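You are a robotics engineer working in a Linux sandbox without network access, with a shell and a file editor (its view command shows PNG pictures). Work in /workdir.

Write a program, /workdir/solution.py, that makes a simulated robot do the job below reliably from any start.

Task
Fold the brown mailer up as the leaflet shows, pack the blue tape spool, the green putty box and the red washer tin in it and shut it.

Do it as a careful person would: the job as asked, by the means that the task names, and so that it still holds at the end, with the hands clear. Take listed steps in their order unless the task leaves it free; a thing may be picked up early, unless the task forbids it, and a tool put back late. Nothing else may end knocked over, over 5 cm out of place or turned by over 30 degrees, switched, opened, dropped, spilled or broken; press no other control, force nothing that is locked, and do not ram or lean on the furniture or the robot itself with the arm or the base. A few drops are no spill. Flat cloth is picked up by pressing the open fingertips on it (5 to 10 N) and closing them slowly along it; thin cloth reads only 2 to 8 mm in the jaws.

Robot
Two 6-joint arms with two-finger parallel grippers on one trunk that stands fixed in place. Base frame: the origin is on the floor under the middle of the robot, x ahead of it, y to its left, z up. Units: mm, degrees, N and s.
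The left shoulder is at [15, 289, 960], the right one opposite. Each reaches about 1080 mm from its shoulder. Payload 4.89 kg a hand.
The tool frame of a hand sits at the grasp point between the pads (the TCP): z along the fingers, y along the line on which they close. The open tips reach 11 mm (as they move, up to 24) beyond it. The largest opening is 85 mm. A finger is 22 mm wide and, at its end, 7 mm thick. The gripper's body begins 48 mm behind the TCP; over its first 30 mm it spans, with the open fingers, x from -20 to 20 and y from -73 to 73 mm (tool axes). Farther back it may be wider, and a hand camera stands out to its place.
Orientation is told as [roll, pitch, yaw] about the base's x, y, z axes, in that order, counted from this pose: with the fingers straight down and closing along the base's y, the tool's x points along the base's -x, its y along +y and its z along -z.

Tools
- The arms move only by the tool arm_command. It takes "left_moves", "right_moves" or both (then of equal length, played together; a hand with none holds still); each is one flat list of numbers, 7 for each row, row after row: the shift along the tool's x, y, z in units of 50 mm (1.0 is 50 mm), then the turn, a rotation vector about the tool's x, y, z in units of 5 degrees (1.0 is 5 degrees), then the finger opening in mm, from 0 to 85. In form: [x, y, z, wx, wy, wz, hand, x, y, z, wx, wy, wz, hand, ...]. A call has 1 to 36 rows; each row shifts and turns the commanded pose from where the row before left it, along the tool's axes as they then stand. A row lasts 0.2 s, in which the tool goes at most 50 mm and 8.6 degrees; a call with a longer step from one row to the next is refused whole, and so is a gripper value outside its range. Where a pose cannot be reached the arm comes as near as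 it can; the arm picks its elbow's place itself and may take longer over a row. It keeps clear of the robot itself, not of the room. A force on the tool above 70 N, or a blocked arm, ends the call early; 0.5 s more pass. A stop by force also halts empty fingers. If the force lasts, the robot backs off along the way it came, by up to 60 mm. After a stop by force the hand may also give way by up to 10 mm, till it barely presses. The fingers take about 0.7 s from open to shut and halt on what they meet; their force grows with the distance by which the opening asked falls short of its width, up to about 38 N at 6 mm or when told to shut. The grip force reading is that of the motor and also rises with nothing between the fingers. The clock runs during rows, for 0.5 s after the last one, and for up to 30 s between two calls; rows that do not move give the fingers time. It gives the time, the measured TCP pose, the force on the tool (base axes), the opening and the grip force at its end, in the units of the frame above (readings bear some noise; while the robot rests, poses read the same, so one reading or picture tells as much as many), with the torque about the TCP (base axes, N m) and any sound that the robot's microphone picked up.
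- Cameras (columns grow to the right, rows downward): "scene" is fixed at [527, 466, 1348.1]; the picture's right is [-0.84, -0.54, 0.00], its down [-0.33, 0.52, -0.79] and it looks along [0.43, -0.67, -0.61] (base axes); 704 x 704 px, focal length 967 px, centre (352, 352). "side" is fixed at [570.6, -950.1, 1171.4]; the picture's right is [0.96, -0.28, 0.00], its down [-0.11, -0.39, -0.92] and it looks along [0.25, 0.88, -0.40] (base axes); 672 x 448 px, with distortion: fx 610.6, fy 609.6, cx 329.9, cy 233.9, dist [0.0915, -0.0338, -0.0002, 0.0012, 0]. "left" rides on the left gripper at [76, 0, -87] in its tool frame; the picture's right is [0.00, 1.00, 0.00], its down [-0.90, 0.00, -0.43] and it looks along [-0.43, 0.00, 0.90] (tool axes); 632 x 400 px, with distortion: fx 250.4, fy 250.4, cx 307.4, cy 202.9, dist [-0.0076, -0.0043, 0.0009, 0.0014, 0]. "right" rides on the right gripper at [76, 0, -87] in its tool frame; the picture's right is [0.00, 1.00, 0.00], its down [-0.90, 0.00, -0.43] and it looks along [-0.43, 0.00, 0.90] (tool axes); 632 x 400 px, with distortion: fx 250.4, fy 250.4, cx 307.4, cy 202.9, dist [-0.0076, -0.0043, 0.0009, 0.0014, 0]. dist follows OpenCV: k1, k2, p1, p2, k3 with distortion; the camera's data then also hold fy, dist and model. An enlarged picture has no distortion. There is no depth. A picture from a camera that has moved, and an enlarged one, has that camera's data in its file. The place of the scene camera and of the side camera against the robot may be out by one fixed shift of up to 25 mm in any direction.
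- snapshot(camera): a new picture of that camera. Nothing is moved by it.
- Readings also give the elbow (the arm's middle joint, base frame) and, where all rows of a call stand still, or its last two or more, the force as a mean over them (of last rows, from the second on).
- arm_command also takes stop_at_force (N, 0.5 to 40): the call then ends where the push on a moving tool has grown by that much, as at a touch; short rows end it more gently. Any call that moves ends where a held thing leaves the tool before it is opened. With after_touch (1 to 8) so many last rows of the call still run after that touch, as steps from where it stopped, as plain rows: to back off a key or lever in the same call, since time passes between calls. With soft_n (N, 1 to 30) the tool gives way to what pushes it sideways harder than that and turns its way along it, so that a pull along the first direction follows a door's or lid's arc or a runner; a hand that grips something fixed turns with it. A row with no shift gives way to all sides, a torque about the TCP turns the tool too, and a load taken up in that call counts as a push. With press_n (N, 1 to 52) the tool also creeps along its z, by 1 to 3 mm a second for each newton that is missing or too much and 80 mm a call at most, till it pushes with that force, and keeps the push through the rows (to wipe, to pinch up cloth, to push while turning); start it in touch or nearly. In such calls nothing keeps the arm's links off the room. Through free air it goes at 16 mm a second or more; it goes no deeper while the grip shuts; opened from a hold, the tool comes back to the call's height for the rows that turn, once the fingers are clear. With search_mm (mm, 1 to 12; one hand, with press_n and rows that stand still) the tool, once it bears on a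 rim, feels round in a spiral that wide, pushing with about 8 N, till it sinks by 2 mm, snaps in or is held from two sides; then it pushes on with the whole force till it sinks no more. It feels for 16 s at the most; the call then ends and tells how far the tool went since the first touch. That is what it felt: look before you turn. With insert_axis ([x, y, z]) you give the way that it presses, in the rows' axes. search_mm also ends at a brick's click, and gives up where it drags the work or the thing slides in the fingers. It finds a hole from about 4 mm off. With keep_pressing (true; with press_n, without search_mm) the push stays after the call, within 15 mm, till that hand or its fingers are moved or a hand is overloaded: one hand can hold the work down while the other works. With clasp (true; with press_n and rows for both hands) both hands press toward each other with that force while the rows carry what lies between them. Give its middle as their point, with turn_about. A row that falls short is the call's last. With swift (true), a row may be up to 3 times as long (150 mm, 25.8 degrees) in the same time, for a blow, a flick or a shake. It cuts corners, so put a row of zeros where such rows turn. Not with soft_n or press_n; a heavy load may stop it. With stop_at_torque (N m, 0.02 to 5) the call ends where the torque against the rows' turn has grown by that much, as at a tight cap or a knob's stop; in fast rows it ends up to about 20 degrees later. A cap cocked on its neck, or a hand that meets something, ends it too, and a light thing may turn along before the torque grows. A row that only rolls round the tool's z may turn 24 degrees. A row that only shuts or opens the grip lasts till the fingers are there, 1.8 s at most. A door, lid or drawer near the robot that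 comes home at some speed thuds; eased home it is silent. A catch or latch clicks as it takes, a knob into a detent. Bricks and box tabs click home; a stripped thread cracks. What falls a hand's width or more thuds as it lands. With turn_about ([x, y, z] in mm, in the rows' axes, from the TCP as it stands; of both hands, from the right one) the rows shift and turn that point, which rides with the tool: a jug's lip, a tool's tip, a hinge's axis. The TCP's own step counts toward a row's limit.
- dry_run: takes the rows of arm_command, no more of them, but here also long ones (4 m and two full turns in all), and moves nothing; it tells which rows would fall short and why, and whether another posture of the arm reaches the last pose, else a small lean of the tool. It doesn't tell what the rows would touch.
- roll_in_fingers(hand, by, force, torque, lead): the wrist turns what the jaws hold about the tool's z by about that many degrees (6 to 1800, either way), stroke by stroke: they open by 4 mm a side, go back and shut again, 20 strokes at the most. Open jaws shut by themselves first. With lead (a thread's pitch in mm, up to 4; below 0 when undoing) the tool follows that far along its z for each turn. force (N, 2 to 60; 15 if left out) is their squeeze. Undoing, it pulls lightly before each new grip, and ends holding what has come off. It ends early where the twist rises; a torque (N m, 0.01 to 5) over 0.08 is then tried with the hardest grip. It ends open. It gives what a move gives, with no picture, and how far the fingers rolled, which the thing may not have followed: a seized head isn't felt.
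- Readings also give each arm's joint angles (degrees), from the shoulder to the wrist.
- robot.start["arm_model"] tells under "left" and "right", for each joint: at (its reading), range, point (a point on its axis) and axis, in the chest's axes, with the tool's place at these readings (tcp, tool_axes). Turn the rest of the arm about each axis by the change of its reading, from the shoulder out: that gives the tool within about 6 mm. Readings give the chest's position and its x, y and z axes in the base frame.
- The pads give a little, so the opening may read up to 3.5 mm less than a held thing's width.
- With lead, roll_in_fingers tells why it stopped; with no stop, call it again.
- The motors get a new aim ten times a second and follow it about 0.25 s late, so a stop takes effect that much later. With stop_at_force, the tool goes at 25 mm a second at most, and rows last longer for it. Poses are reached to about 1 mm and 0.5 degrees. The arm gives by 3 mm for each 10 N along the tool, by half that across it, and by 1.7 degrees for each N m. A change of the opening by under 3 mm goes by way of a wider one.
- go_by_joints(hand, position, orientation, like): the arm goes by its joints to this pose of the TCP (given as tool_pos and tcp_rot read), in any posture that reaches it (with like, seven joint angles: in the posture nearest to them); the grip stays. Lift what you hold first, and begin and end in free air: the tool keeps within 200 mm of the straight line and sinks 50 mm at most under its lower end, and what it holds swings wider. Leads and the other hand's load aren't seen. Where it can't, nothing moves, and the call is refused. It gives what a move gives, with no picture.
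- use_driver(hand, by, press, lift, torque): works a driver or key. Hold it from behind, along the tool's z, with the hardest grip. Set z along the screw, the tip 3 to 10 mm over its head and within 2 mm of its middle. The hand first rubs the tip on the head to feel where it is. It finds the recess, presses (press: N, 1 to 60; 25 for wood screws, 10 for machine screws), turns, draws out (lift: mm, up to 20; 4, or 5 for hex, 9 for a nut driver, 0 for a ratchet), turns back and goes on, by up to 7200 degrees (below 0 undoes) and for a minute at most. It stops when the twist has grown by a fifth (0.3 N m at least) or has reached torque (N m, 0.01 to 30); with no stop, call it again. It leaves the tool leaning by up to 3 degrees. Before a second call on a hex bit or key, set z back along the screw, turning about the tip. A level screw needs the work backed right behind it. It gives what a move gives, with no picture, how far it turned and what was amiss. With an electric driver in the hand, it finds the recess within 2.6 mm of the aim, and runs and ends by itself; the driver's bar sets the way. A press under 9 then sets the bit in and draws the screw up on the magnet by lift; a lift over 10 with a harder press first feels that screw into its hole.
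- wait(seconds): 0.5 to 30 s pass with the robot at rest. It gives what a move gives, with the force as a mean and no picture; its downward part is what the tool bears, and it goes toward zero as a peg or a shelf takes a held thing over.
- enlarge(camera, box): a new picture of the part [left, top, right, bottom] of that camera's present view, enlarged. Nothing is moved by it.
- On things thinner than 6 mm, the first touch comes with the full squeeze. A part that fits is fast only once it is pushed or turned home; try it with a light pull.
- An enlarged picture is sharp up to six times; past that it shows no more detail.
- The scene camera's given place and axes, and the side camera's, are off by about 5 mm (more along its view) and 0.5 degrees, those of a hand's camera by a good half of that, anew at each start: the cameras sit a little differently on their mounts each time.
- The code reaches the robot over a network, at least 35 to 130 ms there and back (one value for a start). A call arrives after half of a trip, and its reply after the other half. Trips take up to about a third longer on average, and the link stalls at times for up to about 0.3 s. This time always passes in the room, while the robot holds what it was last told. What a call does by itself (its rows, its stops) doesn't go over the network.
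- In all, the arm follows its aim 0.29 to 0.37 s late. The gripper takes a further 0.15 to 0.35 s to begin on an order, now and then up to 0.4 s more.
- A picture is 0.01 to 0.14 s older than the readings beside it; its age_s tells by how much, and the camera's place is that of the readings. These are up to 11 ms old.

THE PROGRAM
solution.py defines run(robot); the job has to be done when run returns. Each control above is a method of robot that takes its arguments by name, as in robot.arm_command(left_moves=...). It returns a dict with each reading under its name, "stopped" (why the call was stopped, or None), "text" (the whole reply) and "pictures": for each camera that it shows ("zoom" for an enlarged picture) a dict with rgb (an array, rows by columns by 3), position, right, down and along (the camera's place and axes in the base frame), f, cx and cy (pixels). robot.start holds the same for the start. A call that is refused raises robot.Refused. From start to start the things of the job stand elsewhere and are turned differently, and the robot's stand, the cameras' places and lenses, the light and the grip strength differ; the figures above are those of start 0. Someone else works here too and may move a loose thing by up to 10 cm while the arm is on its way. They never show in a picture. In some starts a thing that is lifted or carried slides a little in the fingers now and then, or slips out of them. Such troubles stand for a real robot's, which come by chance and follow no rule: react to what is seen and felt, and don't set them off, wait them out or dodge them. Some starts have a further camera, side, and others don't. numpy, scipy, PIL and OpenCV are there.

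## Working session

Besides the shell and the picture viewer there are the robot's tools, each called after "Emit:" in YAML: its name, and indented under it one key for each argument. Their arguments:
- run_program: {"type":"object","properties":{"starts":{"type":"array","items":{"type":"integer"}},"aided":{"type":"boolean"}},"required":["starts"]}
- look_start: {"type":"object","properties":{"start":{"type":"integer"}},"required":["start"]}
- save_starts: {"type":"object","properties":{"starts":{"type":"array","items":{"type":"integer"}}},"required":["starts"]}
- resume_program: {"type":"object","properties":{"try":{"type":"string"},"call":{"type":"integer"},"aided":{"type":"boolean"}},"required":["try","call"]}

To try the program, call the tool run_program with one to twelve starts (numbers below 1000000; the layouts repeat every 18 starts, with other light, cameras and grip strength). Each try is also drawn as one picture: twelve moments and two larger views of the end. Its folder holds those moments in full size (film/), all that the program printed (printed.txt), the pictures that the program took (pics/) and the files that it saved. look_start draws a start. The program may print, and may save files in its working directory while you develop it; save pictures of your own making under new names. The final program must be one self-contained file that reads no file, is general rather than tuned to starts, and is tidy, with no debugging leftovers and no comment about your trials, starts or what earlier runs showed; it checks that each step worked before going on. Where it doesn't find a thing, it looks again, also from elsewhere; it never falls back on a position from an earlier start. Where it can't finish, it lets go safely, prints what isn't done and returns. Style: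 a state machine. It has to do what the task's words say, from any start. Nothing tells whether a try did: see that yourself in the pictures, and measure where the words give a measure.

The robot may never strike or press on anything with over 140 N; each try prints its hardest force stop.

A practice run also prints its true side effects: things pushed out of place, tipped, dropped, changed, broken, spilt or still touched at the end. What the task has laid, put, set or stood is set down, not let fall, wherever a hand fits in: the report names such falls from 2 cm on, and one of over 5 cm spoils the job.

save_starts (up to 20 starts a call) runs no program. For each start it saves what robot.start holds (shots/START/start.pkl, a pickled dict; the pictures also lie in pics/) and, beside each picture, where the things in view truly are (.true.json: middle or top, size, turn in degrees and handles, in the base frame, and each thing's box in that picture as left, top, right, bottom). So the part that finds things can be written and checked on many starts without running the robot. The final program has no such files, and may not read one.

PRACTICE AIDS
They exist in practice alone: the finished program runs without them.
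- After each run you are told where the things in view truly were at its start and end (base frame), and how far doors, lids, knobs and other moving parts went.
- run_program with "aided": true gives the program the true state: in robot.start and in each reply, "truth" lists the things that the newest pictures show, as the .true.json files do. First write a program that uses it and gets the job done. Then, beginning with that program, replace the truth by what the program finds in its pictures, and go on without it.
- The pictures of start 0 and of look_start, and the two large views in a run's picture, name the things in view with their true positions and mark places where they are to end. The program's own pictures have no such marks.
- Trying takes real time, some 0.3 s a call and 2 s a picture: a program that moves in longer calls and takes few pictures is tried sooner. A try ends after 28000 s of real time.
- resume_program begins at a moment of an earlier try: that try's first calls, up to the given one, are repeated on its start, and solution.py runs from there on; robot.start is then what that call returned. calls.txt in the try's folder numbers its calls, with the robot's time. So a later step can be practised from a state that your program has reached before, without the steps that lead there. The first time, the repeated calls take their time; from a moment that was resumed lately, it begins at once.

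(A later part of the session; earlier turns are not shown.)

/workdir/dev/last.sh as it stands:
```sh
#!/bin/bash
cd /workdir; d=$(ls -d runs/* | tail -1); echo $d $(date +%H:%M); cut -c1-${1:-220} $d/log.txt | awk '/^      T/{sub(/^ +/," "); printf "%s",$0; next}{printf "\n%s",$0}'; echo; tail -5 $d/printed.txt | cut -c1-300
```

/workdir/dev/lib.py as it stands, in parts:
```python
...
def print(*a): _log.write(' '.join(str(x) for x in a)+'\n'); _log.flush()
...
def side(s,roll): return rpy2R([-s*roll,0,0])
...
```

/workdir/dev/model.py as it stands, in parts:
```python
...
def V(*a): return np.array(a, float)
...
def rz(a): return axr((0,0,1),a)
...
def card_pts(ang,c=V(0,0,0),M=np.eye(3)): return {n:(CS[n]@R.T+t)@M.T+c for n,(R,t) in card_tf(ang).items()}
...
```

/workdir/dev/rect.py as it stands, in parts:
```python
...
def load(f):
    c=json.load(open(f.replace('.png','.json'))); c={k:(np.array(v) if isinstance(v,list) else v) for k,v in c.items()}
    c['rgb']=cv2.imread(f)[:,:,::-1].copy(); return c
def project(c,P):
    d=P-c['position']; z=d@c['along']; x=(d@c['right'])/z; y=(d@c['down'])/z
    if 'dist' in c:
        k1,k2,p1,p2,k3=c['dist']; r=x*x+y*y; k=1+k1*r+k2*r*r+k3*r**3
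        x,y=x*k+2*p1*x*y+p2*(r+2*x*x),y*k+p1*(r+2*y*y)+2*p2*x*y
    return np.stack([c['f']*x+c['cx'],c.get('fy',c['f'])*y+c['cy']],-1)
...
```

```bash
cd /workdir; cat dev/model.py; cat dev/mk.sh dev/l.sh dev/rect.py dev/mont.py
```

```text
"""offline model: arms, hands, card"""
import pickle, numpy as np, cv2
from scipy.spatial.transform import Rotation as Rot
np.set_printoptions(precision=1, suppress=True, linewidth=200)
R0 = np.diag([-1.0, 1.0, -1.0])
def V(*a): return np.array(a, float)
def unit(v): v=np.asarray(v,float); return v/np.linalg.norm(v)
def axr(a,d):
    t=np.radians(d); K=np.array([[0,-a[2],a[1]],[a[2],0,-a[0]],[-a[1],a[0],0]]); return np.eye(3)+np.sin(t)*K+(1-np.cos(t))*K@K
def rx(a): return axr((1,0,0),a)
def ry(a): return axr((0,1,0),a)
def rz(a): return axr((0,0,1),a)
def rpy2R(r): return rz(r[2])@ry(r[1])@rx(r[0])@R0
def R2rpy(R): return Rot.from_matrix(R @ R0).as_euler('xyz', degrees=True)
ST=pickle.load(open('/workdir/shots/0/start.pkl','rb'))
class Arm:
    def __init__(s,h):
        m=ST['arm_model'][h]; I=[0,1,3,4,5,6]; s.h=h
        s.q0=np.array(m['at'])[I]; s.rng=np.array(m['range'])[I]; s.P=np.array(m['point'])[I]+V(0,0,960); s.A=np.array([unit(m['axis'][i]) for i in I])
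        s.p=np.array(m['tcp'])+V(0,0,960); s.R=np.array(m['tool_axes']).T
    def fk(s,q):
        R=np.eye(3); t=np.zeros(3); P=[];A=[]
        for i in range(6):
            P.append(R@s.P[i]+t); A.append(R@s.A[i])
            Q=axr(s.A[i],q[i]-s.q0[i]); t=t+R@(s.P[i]-Q@s.P[i]); R=R@Q
        return R@s.p+t,R@s.R,np.array(P),np.array(A)
    def ik(s,p,R,q=None):
        q=(s.q0 if q is None else q).copy()
        for it in range(100):
            pc,Rc,P,A=s.fk(q); e=np.r_[p-pc,200*Rot.from_matrix(R@Rc.T).as_rotvec()]
            if np.linalg.norm(e)<0.05: break
            J=np.vstack([np.cross(A,pc-P).T,200*A.T]); dq=np.degrees(np.linalg.solve(J.T@J+25*np.eye(6),J.T@e))
            dq*=min(1,12/np.abs(dq).max()); q=np.clip(q+dq,s.rng[:,0],s.rng[:,1])
        return q,np.linalg.norm(e)
    def caps(s,q):
        p,R,P,A=s.fk(q); z=R[:,2]
        w3=p-242*z; a2=A[1]*np.sign(A[1]@(P[1]-P[0]))
        d5=unit(w3-P[4]); a4=unit(P[4]-P[3])
        sh=P[1]; el_f=P[2]; el=el_f+a2*((sh-el_f)@a2)
        return [(sh,el,55),(el+a2*10,el_f-a2*0,58),(el_f,P[3],42),(P[3]-a4*20,P[3]+a4*60,41),(P[4]-d5*20,P[4]+d5*45,41),(P[3],P[4],40),(w3-z*20,p-135*z,41)]
ARM={h:Arm(h) for h in ('left','right')}
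def tip(w): return 24.2-57*(1-np.sqrt(1-((w/2-5)/57)**2))
def prism(poly,hx,x0=0): return np.array([(x0+sx*hx,y,z) for y,z in poly for sx in (-1,1)],float)
def link(a,b,r): 
    return [tuple(np.array(c)+r*V(np.cos(t),np.sin(t))) for c in (a,b) for t in np.arange(8)*np.pi/4]
def hand_parts(w):
    t=tip(w); y=w/2; out={}
    k=np.interp(w,[0,40,85],[0,1,2]); dr=V(np.interp(w,[0,40,85],[57,62,64]),np.interp(w,[0,40,85],[-65,-75,-90]))
    for s,n in ((1,'+'),(-1,'-')):
        m=lambda P:[(s*a,b) for a,b in P]
        out['pad'+n]=prism(m([(y,t),(y+7,t),(y+7,t-38),(y,t-38)]),11)
        out['fol'+n]=prism(m([(y+6,t-7),(y+11,t-7),(y+13,t-11),(y+13,t-40),(y+6,t-40)]),8)
        out['elb'+n]=prism(m(link((y+7,t-43.5),(y+25,t-51),6)),13.5)
        out['cpl'+n]=prism(m(link((y+25,t-51),dr,6)),13.5)
        out['spr'+n]=prism(m(link((y+7,t-43.5),(13,-79),6)),18)
        out['drv'+n]=prism(m(link((31,-86),dr,7)),6)
    out['palm']=prism([(-22,-49),(22,-49),(43,-85),(37,-101),(-37,-101),(-43,-85)],15)
    out['body']=np.array([(38*np.cos(a),38*np.sin(a),z) for a in np.arange(12)*np.pi/6 for z in (-100,-175)])
    out['box']=prism([(-20,-84),(20,-84),(20,-123),(-20,-123)],12,-42)
    out['cam']=np.array([(x,yy,z) for x,z in ((65,-94),(86,-84),(99,-108),(78,-118)) for yy in (-13,13)],float)
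    out['stalk']=np.array([(x,yy,z) for x,z in ((38,-128),(38,-117),(70,-104),(74,-113)) for yy in (-5,5)],float)
    return out
from scipy.spatial import ConvexHull
from functools import lru_cache
@lru_cache(None)
def hand_hulls(w):
    out={}
    for n,P in hand_parts(w).items():
        Hh=ConvexHull(P); E=np.unique(np.round(Hh.equations,5),axis=0); pts=[P]
        for sx in Hh.simplices:
            for i,j in ((0,1),(1,2),(0,2)):
                a,b=P[sx[i]],P[sx[j]]; k=int(np.linalg.norm(a-b)/8)
                if k: pts.append(a+(b-a)*np.linspace(0,1,k+2)[1:-1,None])
        out[n]=(P,E,np.unique(np.round(np.vstack(pts),1),axis=0))
    return out
def hand_dist(p,R,w,pts,skip=()):
    L=(pts-p)@R; res={}
    for n,(P,E,S) in hand_hulls(int(round(w))).items():
        if n[:3] in skip: continue
        res[n]=(L@E[:,:3].T+E[:,3]).max(1).min()
    return res
def hand_pts(p,R,w): return np.vstack([S for P,E,S in hand_hulls(int(round(w))).values()])@R.T+p
def seg_pts(a,b): return a+(b-a)*np.linspace(0,1,int(np.linalg.norm(b-a)/15)+2)[:,None]
# card: name: parent, pivot (u,v), axis, outline
def mir(P,su=1,sv=1): return [(su*u,sv*v) for u,v in P]
EAR=[(57.5,90),(109.5,90),(108.5,116),(94,140),(60,140),(57.5,137)]
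WING=[(114,82.4),(115,92),(125,108),(140,122),(158,131),(194,131),(210,82.4)]
CARD={'base':(None,None,None,[(-54,-93.4),(54,-93.4),(54,93.4),(-54,93.4)]),
 'fw':('base',(-54,0),(0,1,0),[(-54,-90),(-54,90),(-111.5,90),(-111.5,-90)]),
 'bw':('base',(54,0),(0,-1,0),[(54,-90),(54,90),(111.3,90),(111.3,-90)]),
 'l':('bw',(111.3,0),(0,-1,0),[(111.3,-82.4),(111.3,82.4),(216.3,82.4),(216.3,-82.4)]),
 'tf':('l',(216.3,0),(0,-1,0),[(216.3,-77.5),(216.3,77.5),(250,77.5),(262,72),(268,60),(268,-60),(262,-72),(250,-77.5)])}
for s,n in ((1,'l'),(-1,'r')):
    ax=(s,0,0)
    CARD[n+'fe']=('fw',(0,s*90),ax,mir(EAR,-1,s)); CARD[n+'be']=('bw',(0,s*90),ax,mir(EAR,1,s))
    CARD[n+'ow']=('base',(0,s*93.4),ax,mir([(-55,93.4),(55,93.4),(55,151.4),(-55,151.4)],1,s))
    CARD[n+'wt']=(n+'ow',(0,s*151.4),ax,mir([(-51.3,151.4),(51.3,151.4),(51.3,158.3),(-51.3,158.3)],1,s))
    CARD[n+'iw']=(n+'wt',(0,s*158.3),ax,mir([(-51.3,158.3),(51.3,158.3),(48,214),(37,217),(-37,217),(-48,214)],1,s))
    CARD[n+'lw']=('l',(0,s*82.4),ax,mir(WING,1,s))
def card_tf(ang):
    T={}
    for n,(par,pv,ax,P) in CARD.items():
        if par is None: T[n]=(np.eye(3),V(0,0,1.5)); continue
        R,t=T[par]; Q=axr(ax,ang.get(n,0)); c=V(*pv,0); T[n]=(R@Q,t+R@(c-Q@c))
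    return T
def _samples(P):
    P=np.array(P,float); pts=[seg for i in range(len(P)) for seg in P[i]+(P[(i+1)%len(P)]-P[i])*np.linspace(0,1,int(np.linalg.norm(P[(i+1)%len(P)]-P[i])/3)+2)[:-1,None]]
    for u in np.arange(P[:,0].min(),P[:,0].max(),6):
        for v in np.arange(P[:,1].min(),P[:,1].max(),6):
            if cv2.pointPolygonTest(P.astype(np.float32),(float(u),float(v)),False)>0: pts.append((u,v))
    return np.c_[np.array(pts),np.zeros(len(pts))]
CS={n:_samples(c[3]) for n,c in CARD.items()}
def card_pts(ang,c=V(0,0,0),M=np.eye(3)): return {n:(CS[n]@R.T+t)@M.T+c for n,(R,t) in card_tf(ang).items()}
def clearance(hands,ang,c,M=np.eye(3),lim=8,qs=None,edge=None):
    """hands: {h:(p,R,w)} world.  returns list of (dist,what)"""
    out=[]; C=card_pts(ang,c,M); caps={}; qs={} if qs is None else qs
    for h,(p,R,w) in hands.items():
        q,e=ARM[h].ik(p,R,qs.get(h)); qs[h]=q; caps[h]=ARM[h].caps(q)
        if e>1: out.append((-e,h[0]+' REACH '+str(np.round(q))))
        for n,P in C.items():
            d=hand_dist(p,R,w,P); k=min(d,key=d.get)
            if d[k]-1.5<lim: out.append((d[k]-1.5,f'{h[0]}.{k}/{n}'))
            dd=min(np.linalg.norm(P[::5,None]-seg_pts(a,b),axis=2).min()-r for a,b,r in caps[h][2:])
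            if dd<lim+10: out.append((dd,f'{h[0]}.arm/{n}'))
        for n,(P,E,S) in hand_hulls(int(round(w))).items():
            W=S@R.T+p
            if edge is not None: W=W[W[:,0]>edge]
            if len(W) and W[:,2].min()-720<lim and n[:3]!='pad': out.append((W[:,2].min()-720,f'{h[0]}.{n}/table'))
        for a,b,r in caps[h]:
            W=seg_pts(a,b); W=W[W[:,0]+r>(edge or 0)]
            if len(W) and W[:,2].min()-r-720<lim+10: out.append((W[:,2].min()-r-720,f'{h[0]}.arm/table'))
    if len(hands)==2:
        l,r=hands['left'],hands['right']
        d=hand_dist(*l,hand_pts(*r)); k=min(d,key=d.get); dm=d[k]; wh='hand/hand '+k
        for h,o in (('left',r),('right',l)):
            for a,b,rr in caps[h]:
                x=min(hand_dist(*o,seg_pts(a,b)).values())-rr
                if x<dm: dm,wh=x,h[0]+'.arm/hand'
        for a,b,ra in caps['left']:
            for a2,b2,rb in caps['right']:
                x=np.linalg.norm(seg_pts(a,b)[:,None]-seg_pts(a2,b2),axis=2).min()-ra-rb
                if x<dm: dm,wh=x,'arm/arm'
        if dm<lim+30: out.append((dm,wh))
    return sorted(out)
def fmt(o): return ' '.join(f'{w}:{d:.0f}' for d,w in o)
def draw(hands,ang,c,M=np.eye(3),views=((0,0),(90,0),(0,90),(-40,30)),S=1.0,size=400,qs=None):
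    ims=[]; polys=[]
    for n,(R,t) in card_tf(ang).items(): polys.append(((np.c_[np.array(CARD[n][3]),np.zeros(len(CARD[n][3]))]@R.T+t)@M.T+c,(90,150,200),0))
    for h,(p,R,w) in hands.items():
        col=(200,120,80) if h=='left' else (90,170,90)
        for n,P in hand_parts(w).items(): polys.append((P@R.T+p,col,0))
        q,e=ARM[h].ik(p,R,(qs or {}).get(h))
        for a,b,r in ARM[h].caps(q)[2:]: polys.append((np.array([a,b]),col,r))
    for az,el in views:
        d=rz(az)@ry(el)@V(1,0,0); r=rz(az)@V(0,-1,0); u=np.cross(r,d); im=np.full((size,size,3),255,np.uint8)
        pr=lambda P:np.int32(np.c_[(P-c-V(0,0,90))@r*S+size/2,-(P-c-V(0,0,90))@u*S+size/2])
        for P,col,rad in sorted(polys,key=lambda x:-(x[0]@d).mean()):
            o=im.copy(); Q=pr(P)
            if rad: cv2.line(o,tuple(Q[0]),tuple(Q[1]),col,int(2*rad*S)); im=cv2.addWeighted(o,.35,im,.65,0)
            else:
                Hh=cv2.convexHull(Q); cv2.fillPoly(o,[Hh],col); im=cv2.addWeighted(o,.6,im,.4,0); cv2.polylines(im,[Hh],True,(0,0,0),1)
        ims.append(im)
    return np.hstack(ims)
def grip(panel,ang,c,M,uv,d,flip=1):
    R,t=card_tf(ang)[panel]; z=V(np.cos(np.radians(d)),np.sin(np.radians(d)),0); y=V(0,0,flip)
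    return c+M@(R@V(*uv,0)+t), M@R@np.c_[np.cross(y,z),y,z]
def track(h,poses,q=None):
    """follow poses from the start posture; returns joint lists"""
    A=ARM[h]; q=A.q0.copy() if q is None else q; out=[]
    for p,R in poses:
        p0,R0_,_,_=A.fk(q); rv=Rot.from_matrix(R0_.T@R).as_rotvec()
        for f in np.linspace(0,1,int(np.linalg.norm(rv)/0.3)+2)[1:]: q,e=A.ik(p0+f*(p-p0),R0_@Rot.from_rotvec(f*rv).as_matrix(),q)
        out.append((q,e))
    return out
def scan(tag,seq,lim=6,ok=(),edge=None,q0=None):
    """seq: list of (label,hands,ang,c,M); prints the worst clearance per pair"""
    qs={h:(q0 or {}).get(h) if (q0 or {}).get(h) is not None else track(h,[seq[0][1][h][:2]])[-1][0] for h in seq[0][1]}; worst={}; Q={h:[] for h in qs}
    for lab,hands,ang,c,M in seq:
        for d,w in clearance(hands,ang,c,M,lim=lim,qs=qs,edge=edge):
            w=w.split(' [')[0]
            if any(k in w for k in ok): continue
            if w not in worst or d<worst[w][0]: worst[w]=(d,lab)
        for h in qs: Q[h].append(qs[h].copy())
    mar={h[0]:int(np.minimum(np.array(Q[h])-ARM[h].rng[:,0],ARM[h].rng[:,1]-np.array(Q[h])).min()) for h in qs}
    sing={h[0]:int(np.abs(np.array(Q[h])[:,4]).min()) for h in qs}
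    print(tag,'margin',mar,'q5',sing,' '.join(f'{w}:{d:.0f}@{l}' for w,(d,l) in sorted(worst.items(),key=lambda x:x[1][0])[:8]))
    return qs
def C(a): return np.cos(np.radians(a))
def S(a): return np.sin(np.radians(a))
#!/bin/bash
cd /workdir/dev; cat lib.py "$@" > ../solution.py
cd /workdir; dev/last.sh ${1:-230}; d=$(ls -d runs/* | tail -1); ls $d/pics | grep png | tail -3 | xargs; tail -2 $d/calls.txt | xargs
import json,sys,cv2,numpy as np
def load(f):
    c=json.load(open(f.replace('.png','.json'))); c={k:(np.array(v) if isinstance(v,list) else v) for k,v in c.items()}
    c['rgb']=cv2.imread(f)[:,:,::-1].copy(); return c
def project(c,P):
    d=P-c['position']; z=d@c['along']; x=(d@c['right'])/z; y=(d@c['down'])/z
    if 'dist' in c:
        k1,k2,p1,p2,k3=c['dist']; r=x*x+y*y; k=1+k1*r+k2*r*r+k3*r**3
        x,y=x*k+2*p1*x*y+p2*(r+2*x*x),y*k+p1*(r+2*y*y)+2*p2*x*y
    return np.stack([c['f']*x+c['cx'],c.get('fy',c['f'])*y+c['cy']],-1)
def rect(c,o,yaw,ur,vr,s,z=723):
    u=np.arange(ur[0],ur[1],1/s); v=np.arange(vr[0],vr[1],1/s)
    Vv,U=np.meshgrid(v,u); a=np.radians(yaw)
    P=np.stack([o[0]+U*np.cos(a)-Vv*np.sin(a),o[1]+U*np.sin(a)+Vv*np.cos(a),U*0+z],-1)
    q=project(c,P).astype(np.float32)-0.5
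    return cv2.remap(c['rgb'],q[...,0],q[...,1],cv2.INTER_CUBIC)
if __name__=='__main__':
    c=load(sys.argv[1]); s=3
    im=rect(c,(720,-198),5,(-130,290),(-240,240),s).copy()
    for u in range(-120,290,20):
        for v in range(-240,240,20): cv2.circle(im,((v+240)*s,(u+130)*s),1,(255,0,0),-1)
        cv2.putText(im,str(u),(0,(u+130)*s+4),0,0.4,(255,255,0))
    for v in range(-240,240,20): cv2.putText(im,str(v),((v+240)*s-10,12),0,0.4,(255,255,0))
    cv2.imwrite('/workdir/m.png',im[:,:,::-1])
import sys
from PIL import Image, ImageDraw
def mont(fs,cols,w,out='/workdir/m.png'):
    ims=[Image.open(f).convert('RGB') for f in fs]
    h=max(int(w*i.size[1]/i.size[0]) for i in ims)
    M=Image.new('RGB',(cols*w,h*((len(ims)+cols-1)//cols)))
    for k,(f,i) in enumerate(zip(fs,ims)):
        j=i.resize((w,int(w*i.size[1]/i.size[0])),Image.LANCZOS)
        ImageDraw.Draw(j).text((3,3),f.split('/')[-1],fill=(255,255,0))
        M.paste(j,((k%cols)*w,(k//cols)*h))
    M.save(out)
if __name__=='__main__': mont(sys.argv[3:],int(sys.argv[1]),int(sys.argv[2]))
```

```bash
cd /workdir; for e in e8 e13 e16 e14 e18 e19 e20 e22 e23 e24; do echo "# $e"; cat dev/$e.py; done; cat dev/t8.py dev/t9.py
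```

```text
# e8
def main(robot):
    b=Bot(robot); h='left'; EDGE=622
    c=V(720,-198,720); M=rz(5); R=M@R0
    b.path(left=[(c+V(0,0,100),R,85),(c+V(0,0,18),R,85)],right=[(V(550,-520,950),None,None)])
    b.last=robot.arm_command(left_moves=[0,0,0,0,0,0,85]*5,press_n=10); b.show('press',[h]); b.sync(h)
    b.go(h,V(648,-170,b.cmd[h][0][2]),R0,step=5); b.show('drag',[h])
    c,M=tframe(b); b.go(h,b.cmd[h][0]+V(EDGE+35-c[0],0,0),step=5)
    b.go(h,V(650,-170,850)); b.show('up',[h])
    c,M=tframe(b)
    def hold(a,r,v=35):
        Q=M@ry(a); return c+M@V(-54,v,1.5)+Q@V(-r,0,0),Q@axes(V(1,0,0),V(0,1,0))
    b.path(left=[hold(90,140)+(30,),hold(45,140)+(30,),hold(0,110)+(30,),hold(0,30)+(30,)])
    b.path(left=[hold(0,12.5)+(30,)],stop_at_force=3); b.show('in',[h])
    b.go(h,g=0); b.last=robot.wait(seconds=1); b.show('grip',[h])
    c=c+V(0,0,120); b.path(left=[hold(0,12.5)+(0,)],step=15); b.show('lift',[h])
    c=V(600,-170,840); M=np.eye(3); b.path(left=[hold(0,12.5)+(0,)],step=15); b.show('there',[h])
    def push(a,dv=0,do=0):
        f=lambda *y:np.interp(a,[0,45,90,130,155],y)
        be=f(0,5,35,45,45); R=M@ry(-min(a,90))@axes(V(-S(be),C(be),f(.12,.15,.15,.05,0)),V(0,0,1)); r=f(100,100,85,55,50); off=f(13,13,13,14,7)+do
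        tp=c+M@V(54+r*C(a)+off*S(a),-f(90,90,80,65,65)-dv,1.5+r*S(a)-off*C(a))
        return tp-24*R[:,2],R,0
    b.path(right=[push(90,200),push(45,150),push(0,80,30),push(0,0,30)]); b.show('under')
    robot.snapshot(camera='side')
    for lo,hi in ((0,30),(30,60),(60,90),(90,130),(130,155)):
        b.path(right=[push(x) for x in np.arange(lo,hi+1,5)]); b.last=robot.wait(seconds=0.5); b.show(hi)
    robot.snapshot(camera='side')
    b.path(right=[push(x) for x in np.arange(155,59,-10)]+[push(60,120)]); b.last=robot.wait(seconds=1); b.show('rel')
    robot.snapshot(camera='side')
# e13
def main(robot):
    b=Bot(robot); h='left'; EDGE=622
    c=V(EDGE+35,-170,720); M=np.eye(3)
    b.path(left=[fwhold(c+V(0,0,40),M,1,0,12.5,35,0)+(0,),fwhold(c,M,1,0,12.5,35,0)+(0,)],step=15); b.show('down',[h])
    b.path(left=[(None,None,20),fwhold(c,M,1,0,50,35,0)+(20,),fwhold(c,M,1,0,50)+(20,),(None,None,0)],step=15); b.last=robot.wait(seconds=.5); b.show('regrip',[h])
    b.path(right=[bwpush(c,M,60,100),bwpush(c,M,60)])
    for top in (155,163,170,178):
        b.path(right=[bwpush(c,M,x) for x in np.linspace(60,top,16)]); b.last=robot.wait(seconds=0.6); b.show(top,['right'])
        b.path(right=[bwpush(c,M,x) for x in np.linspace(top,60,12)]); b.show('  rel',[]); b.last=robot.wait(seconds=10); b.show('  wait',[])
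# e16
def main(robot):
    b=Bot(robot); c,M=tframe(b)
    for top,hold in ((168,10),(168,30),(168,.5),(168,.5),(168,.5)):
        b.path(right=[bwpush(c,M,x) for x in np.linspace(75,top,12)]); b.last=robot.wait(seconds=hold); b.show((top,hold),['right'])
        b.path(right=[bwpush(c,M,x) for x in np.linspace(top,75,9)]); b.show('  rel',[])
# e14
def main(robot):
    b=Bot(robot); h='right'; s=-1; c,M=tframe(b)
    b.path(right=[bwpush(c,M,75,150)]); b.show('away',[])
    for lo,hi in ((0,45),(45,85),(85,105),(105,91)):
        b.path(left=[fwhold(c,M,1,a,50)+(0,) for a in np.linspace(lo,hi,8)]); b.show(hi,['left'])
    c=c+V(30,0,0); b.path(left=[fwhold(c,M,1,91,50)+(0,)],step=10); c,M=tframe(b)
    do_ear(b,c,M,h,-1,152); do_ear(b,c,M,h,1,156); do_nudge(b,c,M,h)
    do_raise(b,c,M,h,lambda c,M:fwhold(c,M,1,91,50)+(0,))
    c,M=tframe(b)
    T=lambda v,z,roll,w=0,f=0:tippose(c,M,s,v,z,roll,w,0,f)
    W=46
    def two(a): r=38; return T(92-r*S(a)+9*C(a),59.5+r*C(a)+np.interp(a,[0,70],[0,4]),np.interp(a,[0,60,120],[30,30,15]),W,1)
    b.path(right=[two(0),two(0),two(0)]); b.show('open',[h])
    for lo,hi in ((0,90),(90,120)):
        b.path(right=[two(x) for x in np.arange(lo,hi+1,7.5)]); b.show(hi,[h])
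    for v,z,roll,w in ((58,32,8,40),(64,22,0,32),(72,16,0,24),(78,14,0,18),(82,14,0,14),(85,14,0,10.5)):
        b.path(right=[T(v,z,roll,w,1)],step=5); b.show(w,[h])
    robot.snapshot(camera='right')
    b.path(right=[T(90,14,0,30)]); b.last=robot.wait(seconds=.6); b.show('off',[h])
    robot.snapshot(camera='right')
# e18
def main(robot):
    b=Bot(robot); c,M=tframe(b)
    p,R=fwhold(c,M,-1,90.5,50)
    b.path(right=[(b.cmd['right'][0]+V(0,0,60),None,24),(p-80*R[:,2],R,24),(p,R,24),(p,R,0),(p,R,0)]); b.show('both')
    letgo(b,'left'); b.show('handed'); c,M=tframe(b); h='left'
    do_ear(b,c,M,h,-1,152); do_ear(b,c,M,h,1,156); do_nudge(b,c,M,h)
    do_raise(b,c,M,h,lambda c,M:fwhold(c,M,-1,90.5,50)+(0,)); c,M=tframe(b); do_wall(b,c,M,h)
    b.path(left=[wallhold(c,M,1,30,80),wallhold(c,M,1,30),wallhold(c,M,1),wallhold(c,M,1)]); b.show('both')
    letgo(b,'right'); c,M=tframe(b); h='right'; b.show('handed')
    do_raise(b,c,M,h,lambda c,M:wallhold(c,M,1)); c,M=tframe(b); do_wall(b,c,M,h)
    letgo(b,'left',30); b.show('free')
    robot.snapshot(camera='right'); robot.snapshot(camera='left')
# e19
def main(robot):
    b=Bot(robot); c,M=tframe(b); h='right'; s=-1; b.grip['right']=46
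    T=lambda v,z,roll,w=0,f=0:tippose(c,M,s,v,z,roll,w,0,f)
    for v,z,roll,w in ((58,32,8,40),(62,24,0,36),(68,18,0,30),(72,16,0,26),(77,17,0,21),(81,19,0,16),(85,20,0,11),(87,20,0,6)):
        b.path(**{h:[T(v,z,roll,w,1)]},step=5); b.show(w,[h])
    b.last=robot.wait(seconds=1); b.show('w',[h])
    b.path(**{h:[T(87,16,0,6,1)]},step=5); b.show('down',[h])
    b.path(**{h:[T(90,18,0,30),T(90,18,0,30),T(90,75,0,30),T(88,75,0,0),T(88,75,0,0)]}); b.show('above',[h])
    b.path(**{h:[T(88,53,0)]},step=5); b.show('press',[h]); b.path(**{h:[T(88,75,0)]}); b.show('off',[h])
# e20
def pinch(b,h,pose,w=40,d=70):
    p,R=pose[:2]; b.path(**{h:[(p-d*R[:,2],R,w),(p,R,w),(p,R,0),(p,R,0)]})
def main(robot):
    b=Bot(robot); c,M=tframe(b); b.grip['left']=0
    letgo(b,'left',30,90)
    b.path(right=[(c+V(0,-100,200),None,40),(c+V(40,-80,290),None,40)],left=[(c+V(0,160,170),None,0)])
    pinch(b,'right',flaphold(c,M,-1,0)); b.show('pinch')
    do_wing(b,c,M,'left'); letgo(b,'right',40)
    b.path(right=[(c+V(40,-200,260),M@side(-1,45),0)],left=[(c+V(40,100,290),None,40)]); c,M=tframe(b)
    pinch(b,'left',flaphold(c,M,1,0)); b.show('pinch')
    do_wing(b,c,M,'right'); c,M=tframe(b)
    b.path(right=[presshold(c,M,-1,60),presshold(c,M,-1,10)]); b.path(right=[presshold(c,M,-1,-10)],stop_at_force=10); b.show('hold',['right'])
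    for lo,hi in ((0,60),(60,90),(90,112)):
        b.path(left=[flaphold(c,M,1,t,-t/5)+(0,) for t in np.linspace(lo,hi,6)]); b.show(hi)
    b.last=robot.wait(seconds=5)
    b.path(left=[flaphold(c,M,1,t,-t/5)+(0,) for t in np.linspace(112,70,5)]); b.show('back')
    letgo(b,'left',30,60); b.show('rel')
    robot.snapshot(camera='left')
# e22
def main(robot):
    b=Bot(robot); c,M=tframe(b); b.grip['left']=0; h='right'
    letgo(b,'left',40); p,R=sidehold(c,M,1)
    b.path(left=[(c+V(-30,120,260),M@R0,30),(p+V(-20,0,90),R,30)]); c,M=tframe(b)
    pinch(b,'left',sidehold(c,M,1),30,50); b.show('held')
    c=c+V(20,0,0); b.go('left',*sidehold(c,M,1),step=10); c,M=tframe(b)
    F=lambda t:flaphold(c,M,-1,t,lean=0,v=40)
    b.path(right=[(F(0)[0]+V(0,-60,90),None,40)]); pinch(b,h,F(0)); b.show('flap')
    b.path(right=[F(t)+(0,) for t in np.linspace(0,92,13)]); b.last=robot.wait(seconds=5); b.show(92)
    b.path(right=[F(t)+(0,) for t in np.linspace(92,52,6)]); letgo(b,h,30,50); b.show('rel')
    G=lambda f:vgrip(c,M,f,a=np.interp(f,[0,30],[14,22]))
    p,R,w=G(-12); b.path(right=[(b.cmd[h][0]+V(0,0,40),None,85),(p+V(0,0,70),R,w),(p,R,w)]); b.show('behind',[h])
    b.path(right=[G(f) for f in np.linspace(-12,30,9)]); b.show(30)
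    W=lambda f,t:vgrip(c,M,f,t,a=np.interp(t,[50,112],[22,38]),b=35)
    for lo,hi in ((35,55),(55,85),(85,114)):
        b.path(right=[W(30,t) for t in np.linspace(lo,hi,7)]); b.show(hi)
    letgo(b,'left',24,90); b.show('free')
    for f in (40,50,58,63,68):
        b.path(right=[W(f-5,114),W(f,114)],step=5); b.show(f,[h])
    robot.snapshot(camera='side')
    b.path(right=[vgrip(c,M,69,a=38,tilt=22,w=70)],step=5); b.show('open',[h])
    for f in (78,86,92):
        b.path(right=[vgrip(c,M,f,a=38,tilt=0,w=70)],step=5); b.show(f,[h])
    b.last=robot.wait(seconds=8); b.go(h,b.cmd[h][0]+V(0,0,60)); b.show('rel'); b.last=robot.wait(seconds=10); b.show('later',[])
    robot.snapshot(camera='side')
# e23
def main(robot):
    b=Bot(robot); c,M=tframe(b); b.grip['left']=0; b.grip['right']=85; h='right'
    b.path(right=[vgrip(c,M,32,a=22,tilt=-t) for t in np.linspace(0,36,7)]); b.show('tilt',[h])
    b.path(right=[vgrip(c,M,32,a=22,tilt=-36,w=w) for w in (75,65,56,56)],step=4); b.show('w56',[h])
    for lo,hi in ((50,70),(70,90)):
        b.path(right=[vfix(c,M,32,t,56) for t in np.linspace(lo,hi,5)]); b.show(hi,[h])
    W=lambda f:vfix(c,M,f,114,43)
    b.path(right=[W(32)]*3,step=3); b.show(114,[h])
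    letgo(b,'left',24,90); b.show('free',[h])
    for f in (40,50,58,63,68):
        b.path(right=[W(f-5),W(f)],step=5); b.show(f,[h])
    robot.snapshot(camera='side')
    b.path(right=[vgrip(c,M,69,a=38,tilt=28,w=56)],step=3); b.show('open',[h])
    b.path(right=[vgrip(c,M,70,a=38,tilt=0,w=56)],step=3); b.show('upright',[h])
    for f in (78,86,92):
        b.path(right=[vgrip(c,M,f,a=38,tilt=0,w=56)],step=5); b.show(f,[h])
    b.last=robot.wait(seconds=8); b.go(h,b.cmd[h][0]+V(0,0,60)); b.show('rel',[h]); b.last=robot.wait(seconds=10); b.show('later',[])
    robot.snapshot(camera='side')
# e24
def main(robot):
    b=Bot(robot); c,M=tframe(b)
    PARK={'left':(V(520,330,1000),R0,85),'right':(V(520,-520,1000),R0,85)}
    b.path(left=[PARK['left']],right=[lookpose(V(740,-230,720),430,0,16)]); robot.snapshot(camera='right')
    b.path(left=[lookpose(V(740,60,720),430,0,16)],right=[PARK['right']]); robot.snapshot(camera='left')
    for h in ('left','right'):
        for yaw in (0,-80,80) if h=='right' else (0,80,-80):
            try: b.path(**{h:[lookpose(c,290,yaw*.5,10,30),lookpose(c,290,yaw,10,30)],OTHER[h]:[PARK[OTHER[h]]]})
            except Abort: b.sync(h)
            robot.snapshot(camera=h)
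        b.path(**{h:[lookpose(c,290,0,10,30),PARK[h]]})
    b.show()
from model import *
src=open('lib.py').read().replace("_log=open('log.txt','a')","").replace("def print(*a)","def print_(*a)")
exec(src)
M=np.eye(3)
for edge in (515,650):
  for cy in (-220,-100):
    c=V(edge+30,cy,720); print(edge,cy)
    D=lambda c,M:fwhold(c,M,1,0,12.5,35,0)+(3,)
    seq=[(g,{'left':D(*tilted(c,M,g)),'right':liftpose(c,M,8,o,-5)},{},*tilted(c,M,g)) for g,o in ((0,60),(8,60),(15,60),(15,0))]
    scan(' tilt',seq,ok=('l.pad','l.spr','l.palm'),edge=edge)
    seq=[(a,{'left':D(c,M),'right':liftpose(c,M,a)},{'bw':a},c,M) for a in range(15,121,15)]
    scan(' lift',seq,ok=('l.pad','l.spr','l.palm'),edge=edge)
    seq=[(a,{'left':fwhold(c,M,1,0,50)+(3,),'right':overpose(c,M,a)},{'bw':min(a,150),'l':-10*(a>140)},c,M) for a in range(55,170,16)]
    scan(' over',seq,ok=('l.pad','l.spr','l.palm'),edge=edge)
    seq=[(a,{'left':fwhold(c,M,1,a,50)+(3,)},{'bw':88,'fw':a},c,M) for a in range(0,106,15)]
    scan(' fw',seq,ok=('l.pad','l.spr','l.palm'),edge=edge)
from model import *
src=open('lib.py').read().replace("_log=open('log.txt','a')","").replace("def print(*a)","def print_(*a)")
exec(src)
print(ARM['left'].rng.T,ARM['right'].rng.T)
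M=np.eye(3)
for edge in (515,580,650):
  for cy in (-220,-160,-100):
    c=V(edge+30,cy,720); o=[]
    for g,a,r,v,lean in ((0,0,12.5,35,0),(15,0,12.5,35,0),(0,0,50,45,25),(0,0,50,45,10)):
        ps=[fwhold(c,M,1,x,140,v,lean) for x in (90,60,30)]+[fwhold(*tilted(c,M,g),1,a,r,v,lean)]
        q,e=track('left',ps)[-1]; o.append(f'{np.int32(q)}{"!%d"%e if e>1 else ""}')
    print(edge,cy,*o)
```

View /workdir/start0/pics/000_scene.png

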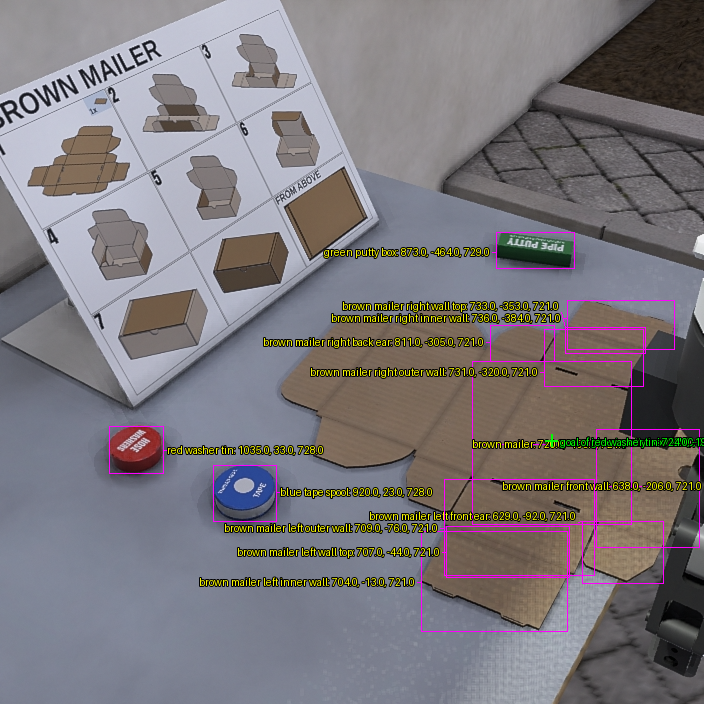

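```bash
cd /workdir; python3 - <<'E'
import json,glob
for k in range(18):
    f=glob.glob(f'shots/{k}/pics/*scene.true.json')[0]
    T=json.load(open(f)); T=T if isinstance(T,list) else T.get('things',T)
    o=[]
    for t in T:
        n=t['name']
        if n in('brown mailer','blue tape spool','green putty box','red washer tin'):
            c=t.get('centre'); o.append(f"{n.split()[0]}({c[0]:.0f},{c[1]:.0f}|{t.get('yaw',0):.0f})")
    print(k,len(glob.glob(f'shots/{k}/pics/*side.png')),*sorted(o))
print([ (t['name'],t.get('centre'),t.get('size')) for t in T if 'mailer ' not in t['name']])
E
```

```text
0 1 blue(920,23|-78) brown(720,-198|-85) green(873,-464|18) red(1035,33|89)
1 1 blue(997,-26|142) brown(715,-234|-87) green(947,-469|-3) red(876,116|68)
2 1 blue(881,124|109) brown(761,-304|-73) green(912,-446|-89) red(869,-60|1)
3 1 blue(941,37|142) brown(719,-122|-103) green(966,-466|42) red(1007,-96|-174)
4 1 blue(995,132|-52) brown(705,-67|-86) green(914,-307|158) red(815,152|-103)
5 1 blue(835,240|56) brown(785,-57|-108) green(862,-365|170) red(960,193|89)
6 1 blue(871,153|-26) brown(673,-175|-91) green(812,-443|46) red(951,4|-87)
7 1 blue(861,174|157) brown(696,-150|-73) green(844,-326|-89) red(917,66|-37)
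8 1 blue(885,96|58) brown(718,-131|-71) green(876,-330|-165) red(900,181|166)
9 1 blue(1005,178|-6) brown(737,-153|-108) green(885,-359|55) red(933,7|-9)
10 1 blue(913,82|-70) brown(717,-97|-91) green(876,-390|166) red(888,268|99)
11 1 blue(941,178|-83) brown(754,-132|-90) green(895,-365|-50) red(926,70|70)
12 1 blue(723,144|-110) brown(689,-134|-107) green(1037,-410|0) red(880,64|29)
13 1 blue(762,104|10) brown(778,-160|-119) green(1044,-368|-34) red(981,3|-18)
14 1 blue(777,155|142) brown(746,-256|18) green(847,-405|173) red(927,38|-141)
15 1 blue(725,163|71) brown(753,-179|-80) green(976,-334|-50) red(1024,134|-70)
16 1 blue(899,216|-74) brown(755,-101|-92) green(960,-400|77) red(1042,50|-102)
17 1 blue(915,-11|25) brown(692,-206|-107) green(893,-398|154) red(794,152|-27)
[('brown mailer', [692.0, -206.0, 721.0], [186.0, 108.0, 3.0]), ('blue tape spool', [915.0, -11.0, 728.0], [52.0, 52.0, 16.0]), ('green putty box', [893.0, -398.0, 729.0], [85.0, 30.0, 18.0]), ('red washer tin', [794.0, 152.0, 728.0], [46.0, 46.0, 16.0])]
```

```bash
cd /workdir; python3 dev/mont.py 3 500 runs/034_start{0,3,5,14,15,17}/pics/002_right.png; grep -h -A1 -E "^(lift|there|under|30|60|90|130|155|rel) " runs/016*/log.txt | cut -c1-230 | head -24; python3 - <<'E'
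import json,glob
T=json.load(open(glob.glob('shots/0/pics/*scene.true.json')[0])); T=T if isinstance(T,list) else T.get('things',T)
print([t for t in T if 'goal' in t['name']][:1]); print([t for t in T if 'red' in t['name']][:1])
E
```

```text
lift t 23.8 l: [589.9, -150.1, 836.6] [89.7, 0.2, -88.6] F[-0.4, 0.8, 0.3] w2.7
      T [656.0, -183.0, 836.0] -89.0 0 
there t 25.3 l: [532.7, -136.3, 836.1] [89.6, 0.1, -89.9] F[-0.6, 0.5, -1.0] w2.7
      T [598.0, -170.0, 836.0] -90.0 1 
under t 31.2 l: [532.9, -136.3, 835.9] [89.6, 0.1, -89.9] F[-0.3, 0.2, -0.3] w2.7 r: [753.7, -284.9, 796.8] [-179.8, 83.4, 90.1] F[-0.3, -0.5, 0.4] w0.0
      T [598.0, -170.0, 835.0] -90.0 1 
30 t 34.5 l: [532.1, -135.8, 836.8] [90.4, -0.3, -90.2] F[-3.2, 0.9, 1.4] w3.7 r: [750.6, -285.2, 877.6] [100.6, 59.4, 16.0] F[2.0, -0.4, -1.4] w0.0
      T [597.0, -170.0, 841.0] -90.0 5 bw=18 fw=4 l=7 rlw=4
60 t 37.8 l: [532.3, -135.4, 836.7] [90.2, -0.2, -89.9] F[-2.1, 1.0, 0.3] w3.7 r: [720.2, -281.1, 921.2] [79.9, 31.8, 9.5] F[2.3, -1.1, -1.6] w0.0
      T [598.0, -170.0, 840.0] -90.0 3 bw=51 fw=3 l=7 rlw=4
90 t 41.0 l: [532.3, -135.8, 836.6] [89.9, 0.1, -90.1] F[-1.7, 0.5, -0.1] w3.3 r: [670.5, -270.3, 939.9] [55.4, 4.9, 6.8] F[1.6, -1.9, 0.2] w0.0
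      T [597.0, -170.0, 837.0] -90.0 1 bw=84 fw=2 l=6 rlw=2
130 t 44.5 l: [532.3, -135.8, 836.1] [89.5, 0.5, -90.0] F[-1.4, 1.1, -2.1] w3.3 r: [631.4, -254.1, 909.3] [45.0, 2.2, 1.8] F[1.3, -1.0, 2.3] w0.0
      T [598.0, -170.0, 835.0] -90.0 1 bw=121 l=3 rlw=2
155 t 47.5 l: [531.9, -135.9, 834.3] [89.1, 1.3, -90.1] F[-2.9, 1.2, -6.3] w3.5 r: [612.4, -254.6, 886.1] [45.1, -0.2, 0.0] F[3.0, -1.9, 5.8] w0.0
      T [597.0, -171.0, 830.0] -91.0 4 bw=142 fw=-2 l=3 rbe=-16 rlw=2
rel t 54.0 l: [532.8, -136.1, 836.7] [89.7, 0.1, -89.7] F[0.3, -0.3, 0.2] w2.7 r: [720.4, -399.5, 919.7] [79.7, 31.9, 9.5] F[-0.1, 0.2, -0.5] w0.0
      T [598.0, -170.0, 836.0] -90.0 1 bw=74 lbe=-2 rbe=-2 rlw=1
[]
[{'name': 'red washer tin', 'centre': [1035.0, 33.0, 728.0], 'size': [46.0, 46.0, 16.0], 'yaw': 89.0, 'tilt': 0, 'foot_top_z': [720.0, 736.0], 'box': [109, 426, 163, 473]}]
```

View /workdir/m.png

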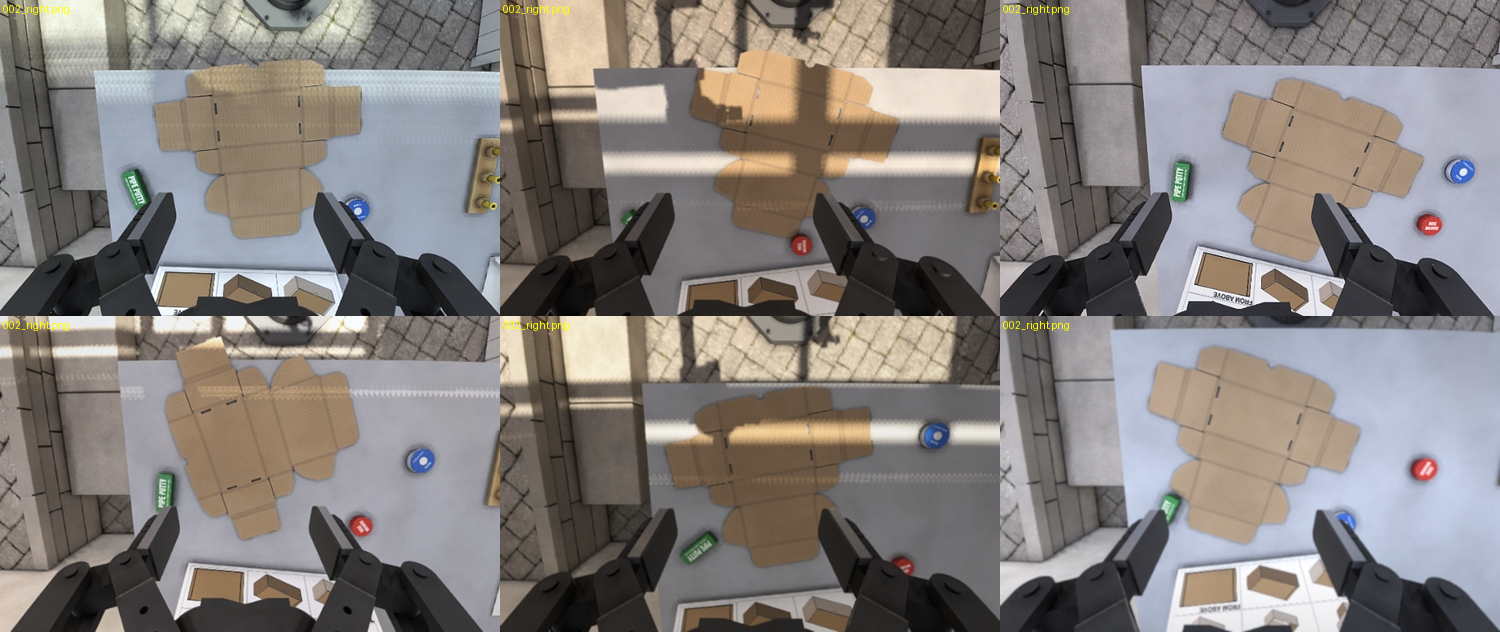

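```bash
cd /workdir/dev; cat > t10.py <<'E'
from model import *
from rect import load,project
import glob,json
np.set_printoptions(precision=2)
def truth(k):
    T={}
    for f in glob.glob(f'../shots/{k%18}/pics/*.true.json'):
        for t in json.load(open(f)): T[t['name']]=t
    return T
for k in (0,1,2,3,5,8,9,10,13,14,15,17):
    c=load(f'../runs/034_start{k}/pics/002_right.png'); T=truth(k); m=T['brown mailer']
    P=card_pts({},V(*m['centre'][:2],720),rz(m['yaw']+90))
    mask=np.zeros(c['rgb'].shape[:2],np.uint8)
    for n,Q in P.items(): cv2.fillConvexPoly(mask,cv2.convexHull(np.int32(project(c,Q))),1)
    im=cv2.GaussianBlur(c['rgb'].astype(np.float32),(0,0),.7)+6; L=np.log(im); rb=L[...,0]-L[...,2]; rg=L[...,0]-L[...,1]
    K=lambda n:np.ones((n,n),np.uint8); br=im.max(2)>60
    a=(cv2.erode(mask,K(9))>0)&br; b=(cv2.dilate(mask,K(35))>cv2.dilate(mask,K(13)))&br; b[:110]=0
    q=lambda x:np.percentile(x,[2,50,98])
    o=[]
    for n in ('blue tape spool','green putty box','red washer tin'):
        p=np.int32(project(c,V(*T[n]['centre'])[None])[0]); s=np.s_[p[1]-12:p[1]+12,p[0]-12:p[0]+12]
        f={'b':L[...,2]-np.maximum(L[...,0],L[...,1]),'g':L[...,1]-np.maximum(L[...,0],L[...,2]),'r':L[...,0]-np.maximum(L[...,1],L[...,2])}[n[0]]
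        o.append('%s %.2f/%.2f'%(n[0],np.percentile(f[s],85),np.percentile(f[a|b],97)))
    print(k,'rb card',q(rb[a]),'table',q(rb[b]),'rg',q(rg[a]),*o)
print(json.load(open('../runs/034_start3/pics/002_right.json')))
E
python3 t10.py; head -5 ../runs/033*/calls.txt; python3 -c "
import pickle; s=pickle.load(open('/workdir/shots/0/start.pkl','rb')); print({k:(type(v).__name__) for k,v in s['pictures']['left'].items()})"
```

```text
1 3.3 s arm_command
2 5.0 s arm_command
3 8.8 s arm_command
4 9.7 s arm_command
5 11.2 s arm_command
{'position': 'ndarray', 'right': 'ndarray', 'down': 'ndarray', 'along': 'ndarray', 'f': 'float', 'cx': 'float', 'cy': 'float', 'fy': 'float', 'dist': 'ndarray', 'model': 'str', 'age_s': 'float', 'rgb': 'ndarray'}Traceback (most recent call last):
  File "/workdir/dev/t10.py", line 11, in <module>
    c=load(f'../runs/034_start{k}/pics/002_right.png'); T=truth(k); m=T['brown mailer']
                                                          ~~~~~^^^
  File "/workdir/dev/t10.py", line 8, in truth
    for t in json.load(open(f)): T[t['name']]=t
                                   ~^^^^^^^^
TypeError: string indices must be integers, not 'str'
```

```bash
cd /workdir/dev; python3 -c "
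import json,glob; d=json.load(open(glob.glob('../shots/0/pics/*scene.true.json')[0])); print(d.keys())"; sed -i "s/for t in json.load(open(f)):/for t in json.load(open(f))['things']:/" t10.py; python3 t10.py
```

```text
dict_keys(['time_s', 'things'])
0 rb card [0.25 0.28 0.32] table [-0.17 -0.15 -0.1 ] rg [0.09 0.11 0.13] b 0.62/0.09 g 0.38/-0.08 r -0.06/0.12
1 rb card [0.31 0.35 0.38] table [-0.09 -0.07 -0.06] rg [0.14 0.15 0.17] b 0.10/0.06 g 0.04/-0.06 r 1.02/0.16
2 rb card [0.31 0.35 0.38] table [-0.11 -0.09  0.05] rg [0.13 0.15 0.17] b 0.60/0.07 g 0.04/-0.05 r 1.01/0.17
3 rb card [0.43 0.48 0.54] table [-0.    0.03  0.89] rg [0.19 0.22 0.23] b 0.52/-0.01 g -0.06/-0.03 r 1.07/0.23
5 rb card [-0.08  0.3   0.33] table [-0.13 -0.11 -0.04] rg [-0.    0.15  0.16] b 0.64/0.10 g 0.36/-0.06 r 1.02/0.15
8 rb card [0.06 0.44 0.46] table [-0.08 -0.01  0.07] rg [0.04 0.18 0.2 ] b 0.56/0.02 g 0.41/-0.01 r 1.03/0.20
9 rb card [0.33 0.37 0.43] table [-0.11 -0.08  0.  ] rg [0.12 0.17 0.19] b 0.62/0.08 g 0.33/-0.01 r 0.04/0.19
10 rb card [0.36 0.49 0.54] table [-0.02  0.04  0.11] rg [0.1  0.22 0.24] b 0.56/-0.03 g 0.39/-0.03 r 1.05/0.23
13 rb card [0.32 0.38 0.4 ] table [-0.09 -0.07  0.06] rg [0.14 0.16 0.17] b 0.60/0.06 g 0.33/-0.04 r 0.02/0.17
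14 rb card [0.36 0.4  0.43] table [-0.07 -0.05 -0.03] rg [0.16 0.18 0.19] b 0.60/0.05 g 0.38/-0.05 r 1.01/0.19
15 rb card [0.4  0.45 0.51] table [-0.03 -0.01  0.08] rg [0.15 0.2  0.21] b 0.55/0.02 g 0.36/-0.01 r 0.98/0.21
17 rb card [0.23 0.26 0.28] table [-0.18 -0.15 -0.14] rg [0.11 0.12 0.13] b 0.50/0.11 g 0.25/-0.10 r 0.96/0.13
{'position': [740.2, -229.1, 1148.3], 'right': [-0.0018, 1.0, -0.0037], 'down': [0.986, 0.0024, 0.1668], 'along': [0.1668, -0.0034, -0.986], 'f': 250.4, 'cx': 307.4, 'cy': 202.9, 'fy': 250.4, 'dist': [-0.0076, -0.0043, 0.0009, 0.0014, 0], 'model': 'radial', 'age_s': 0.042}
```

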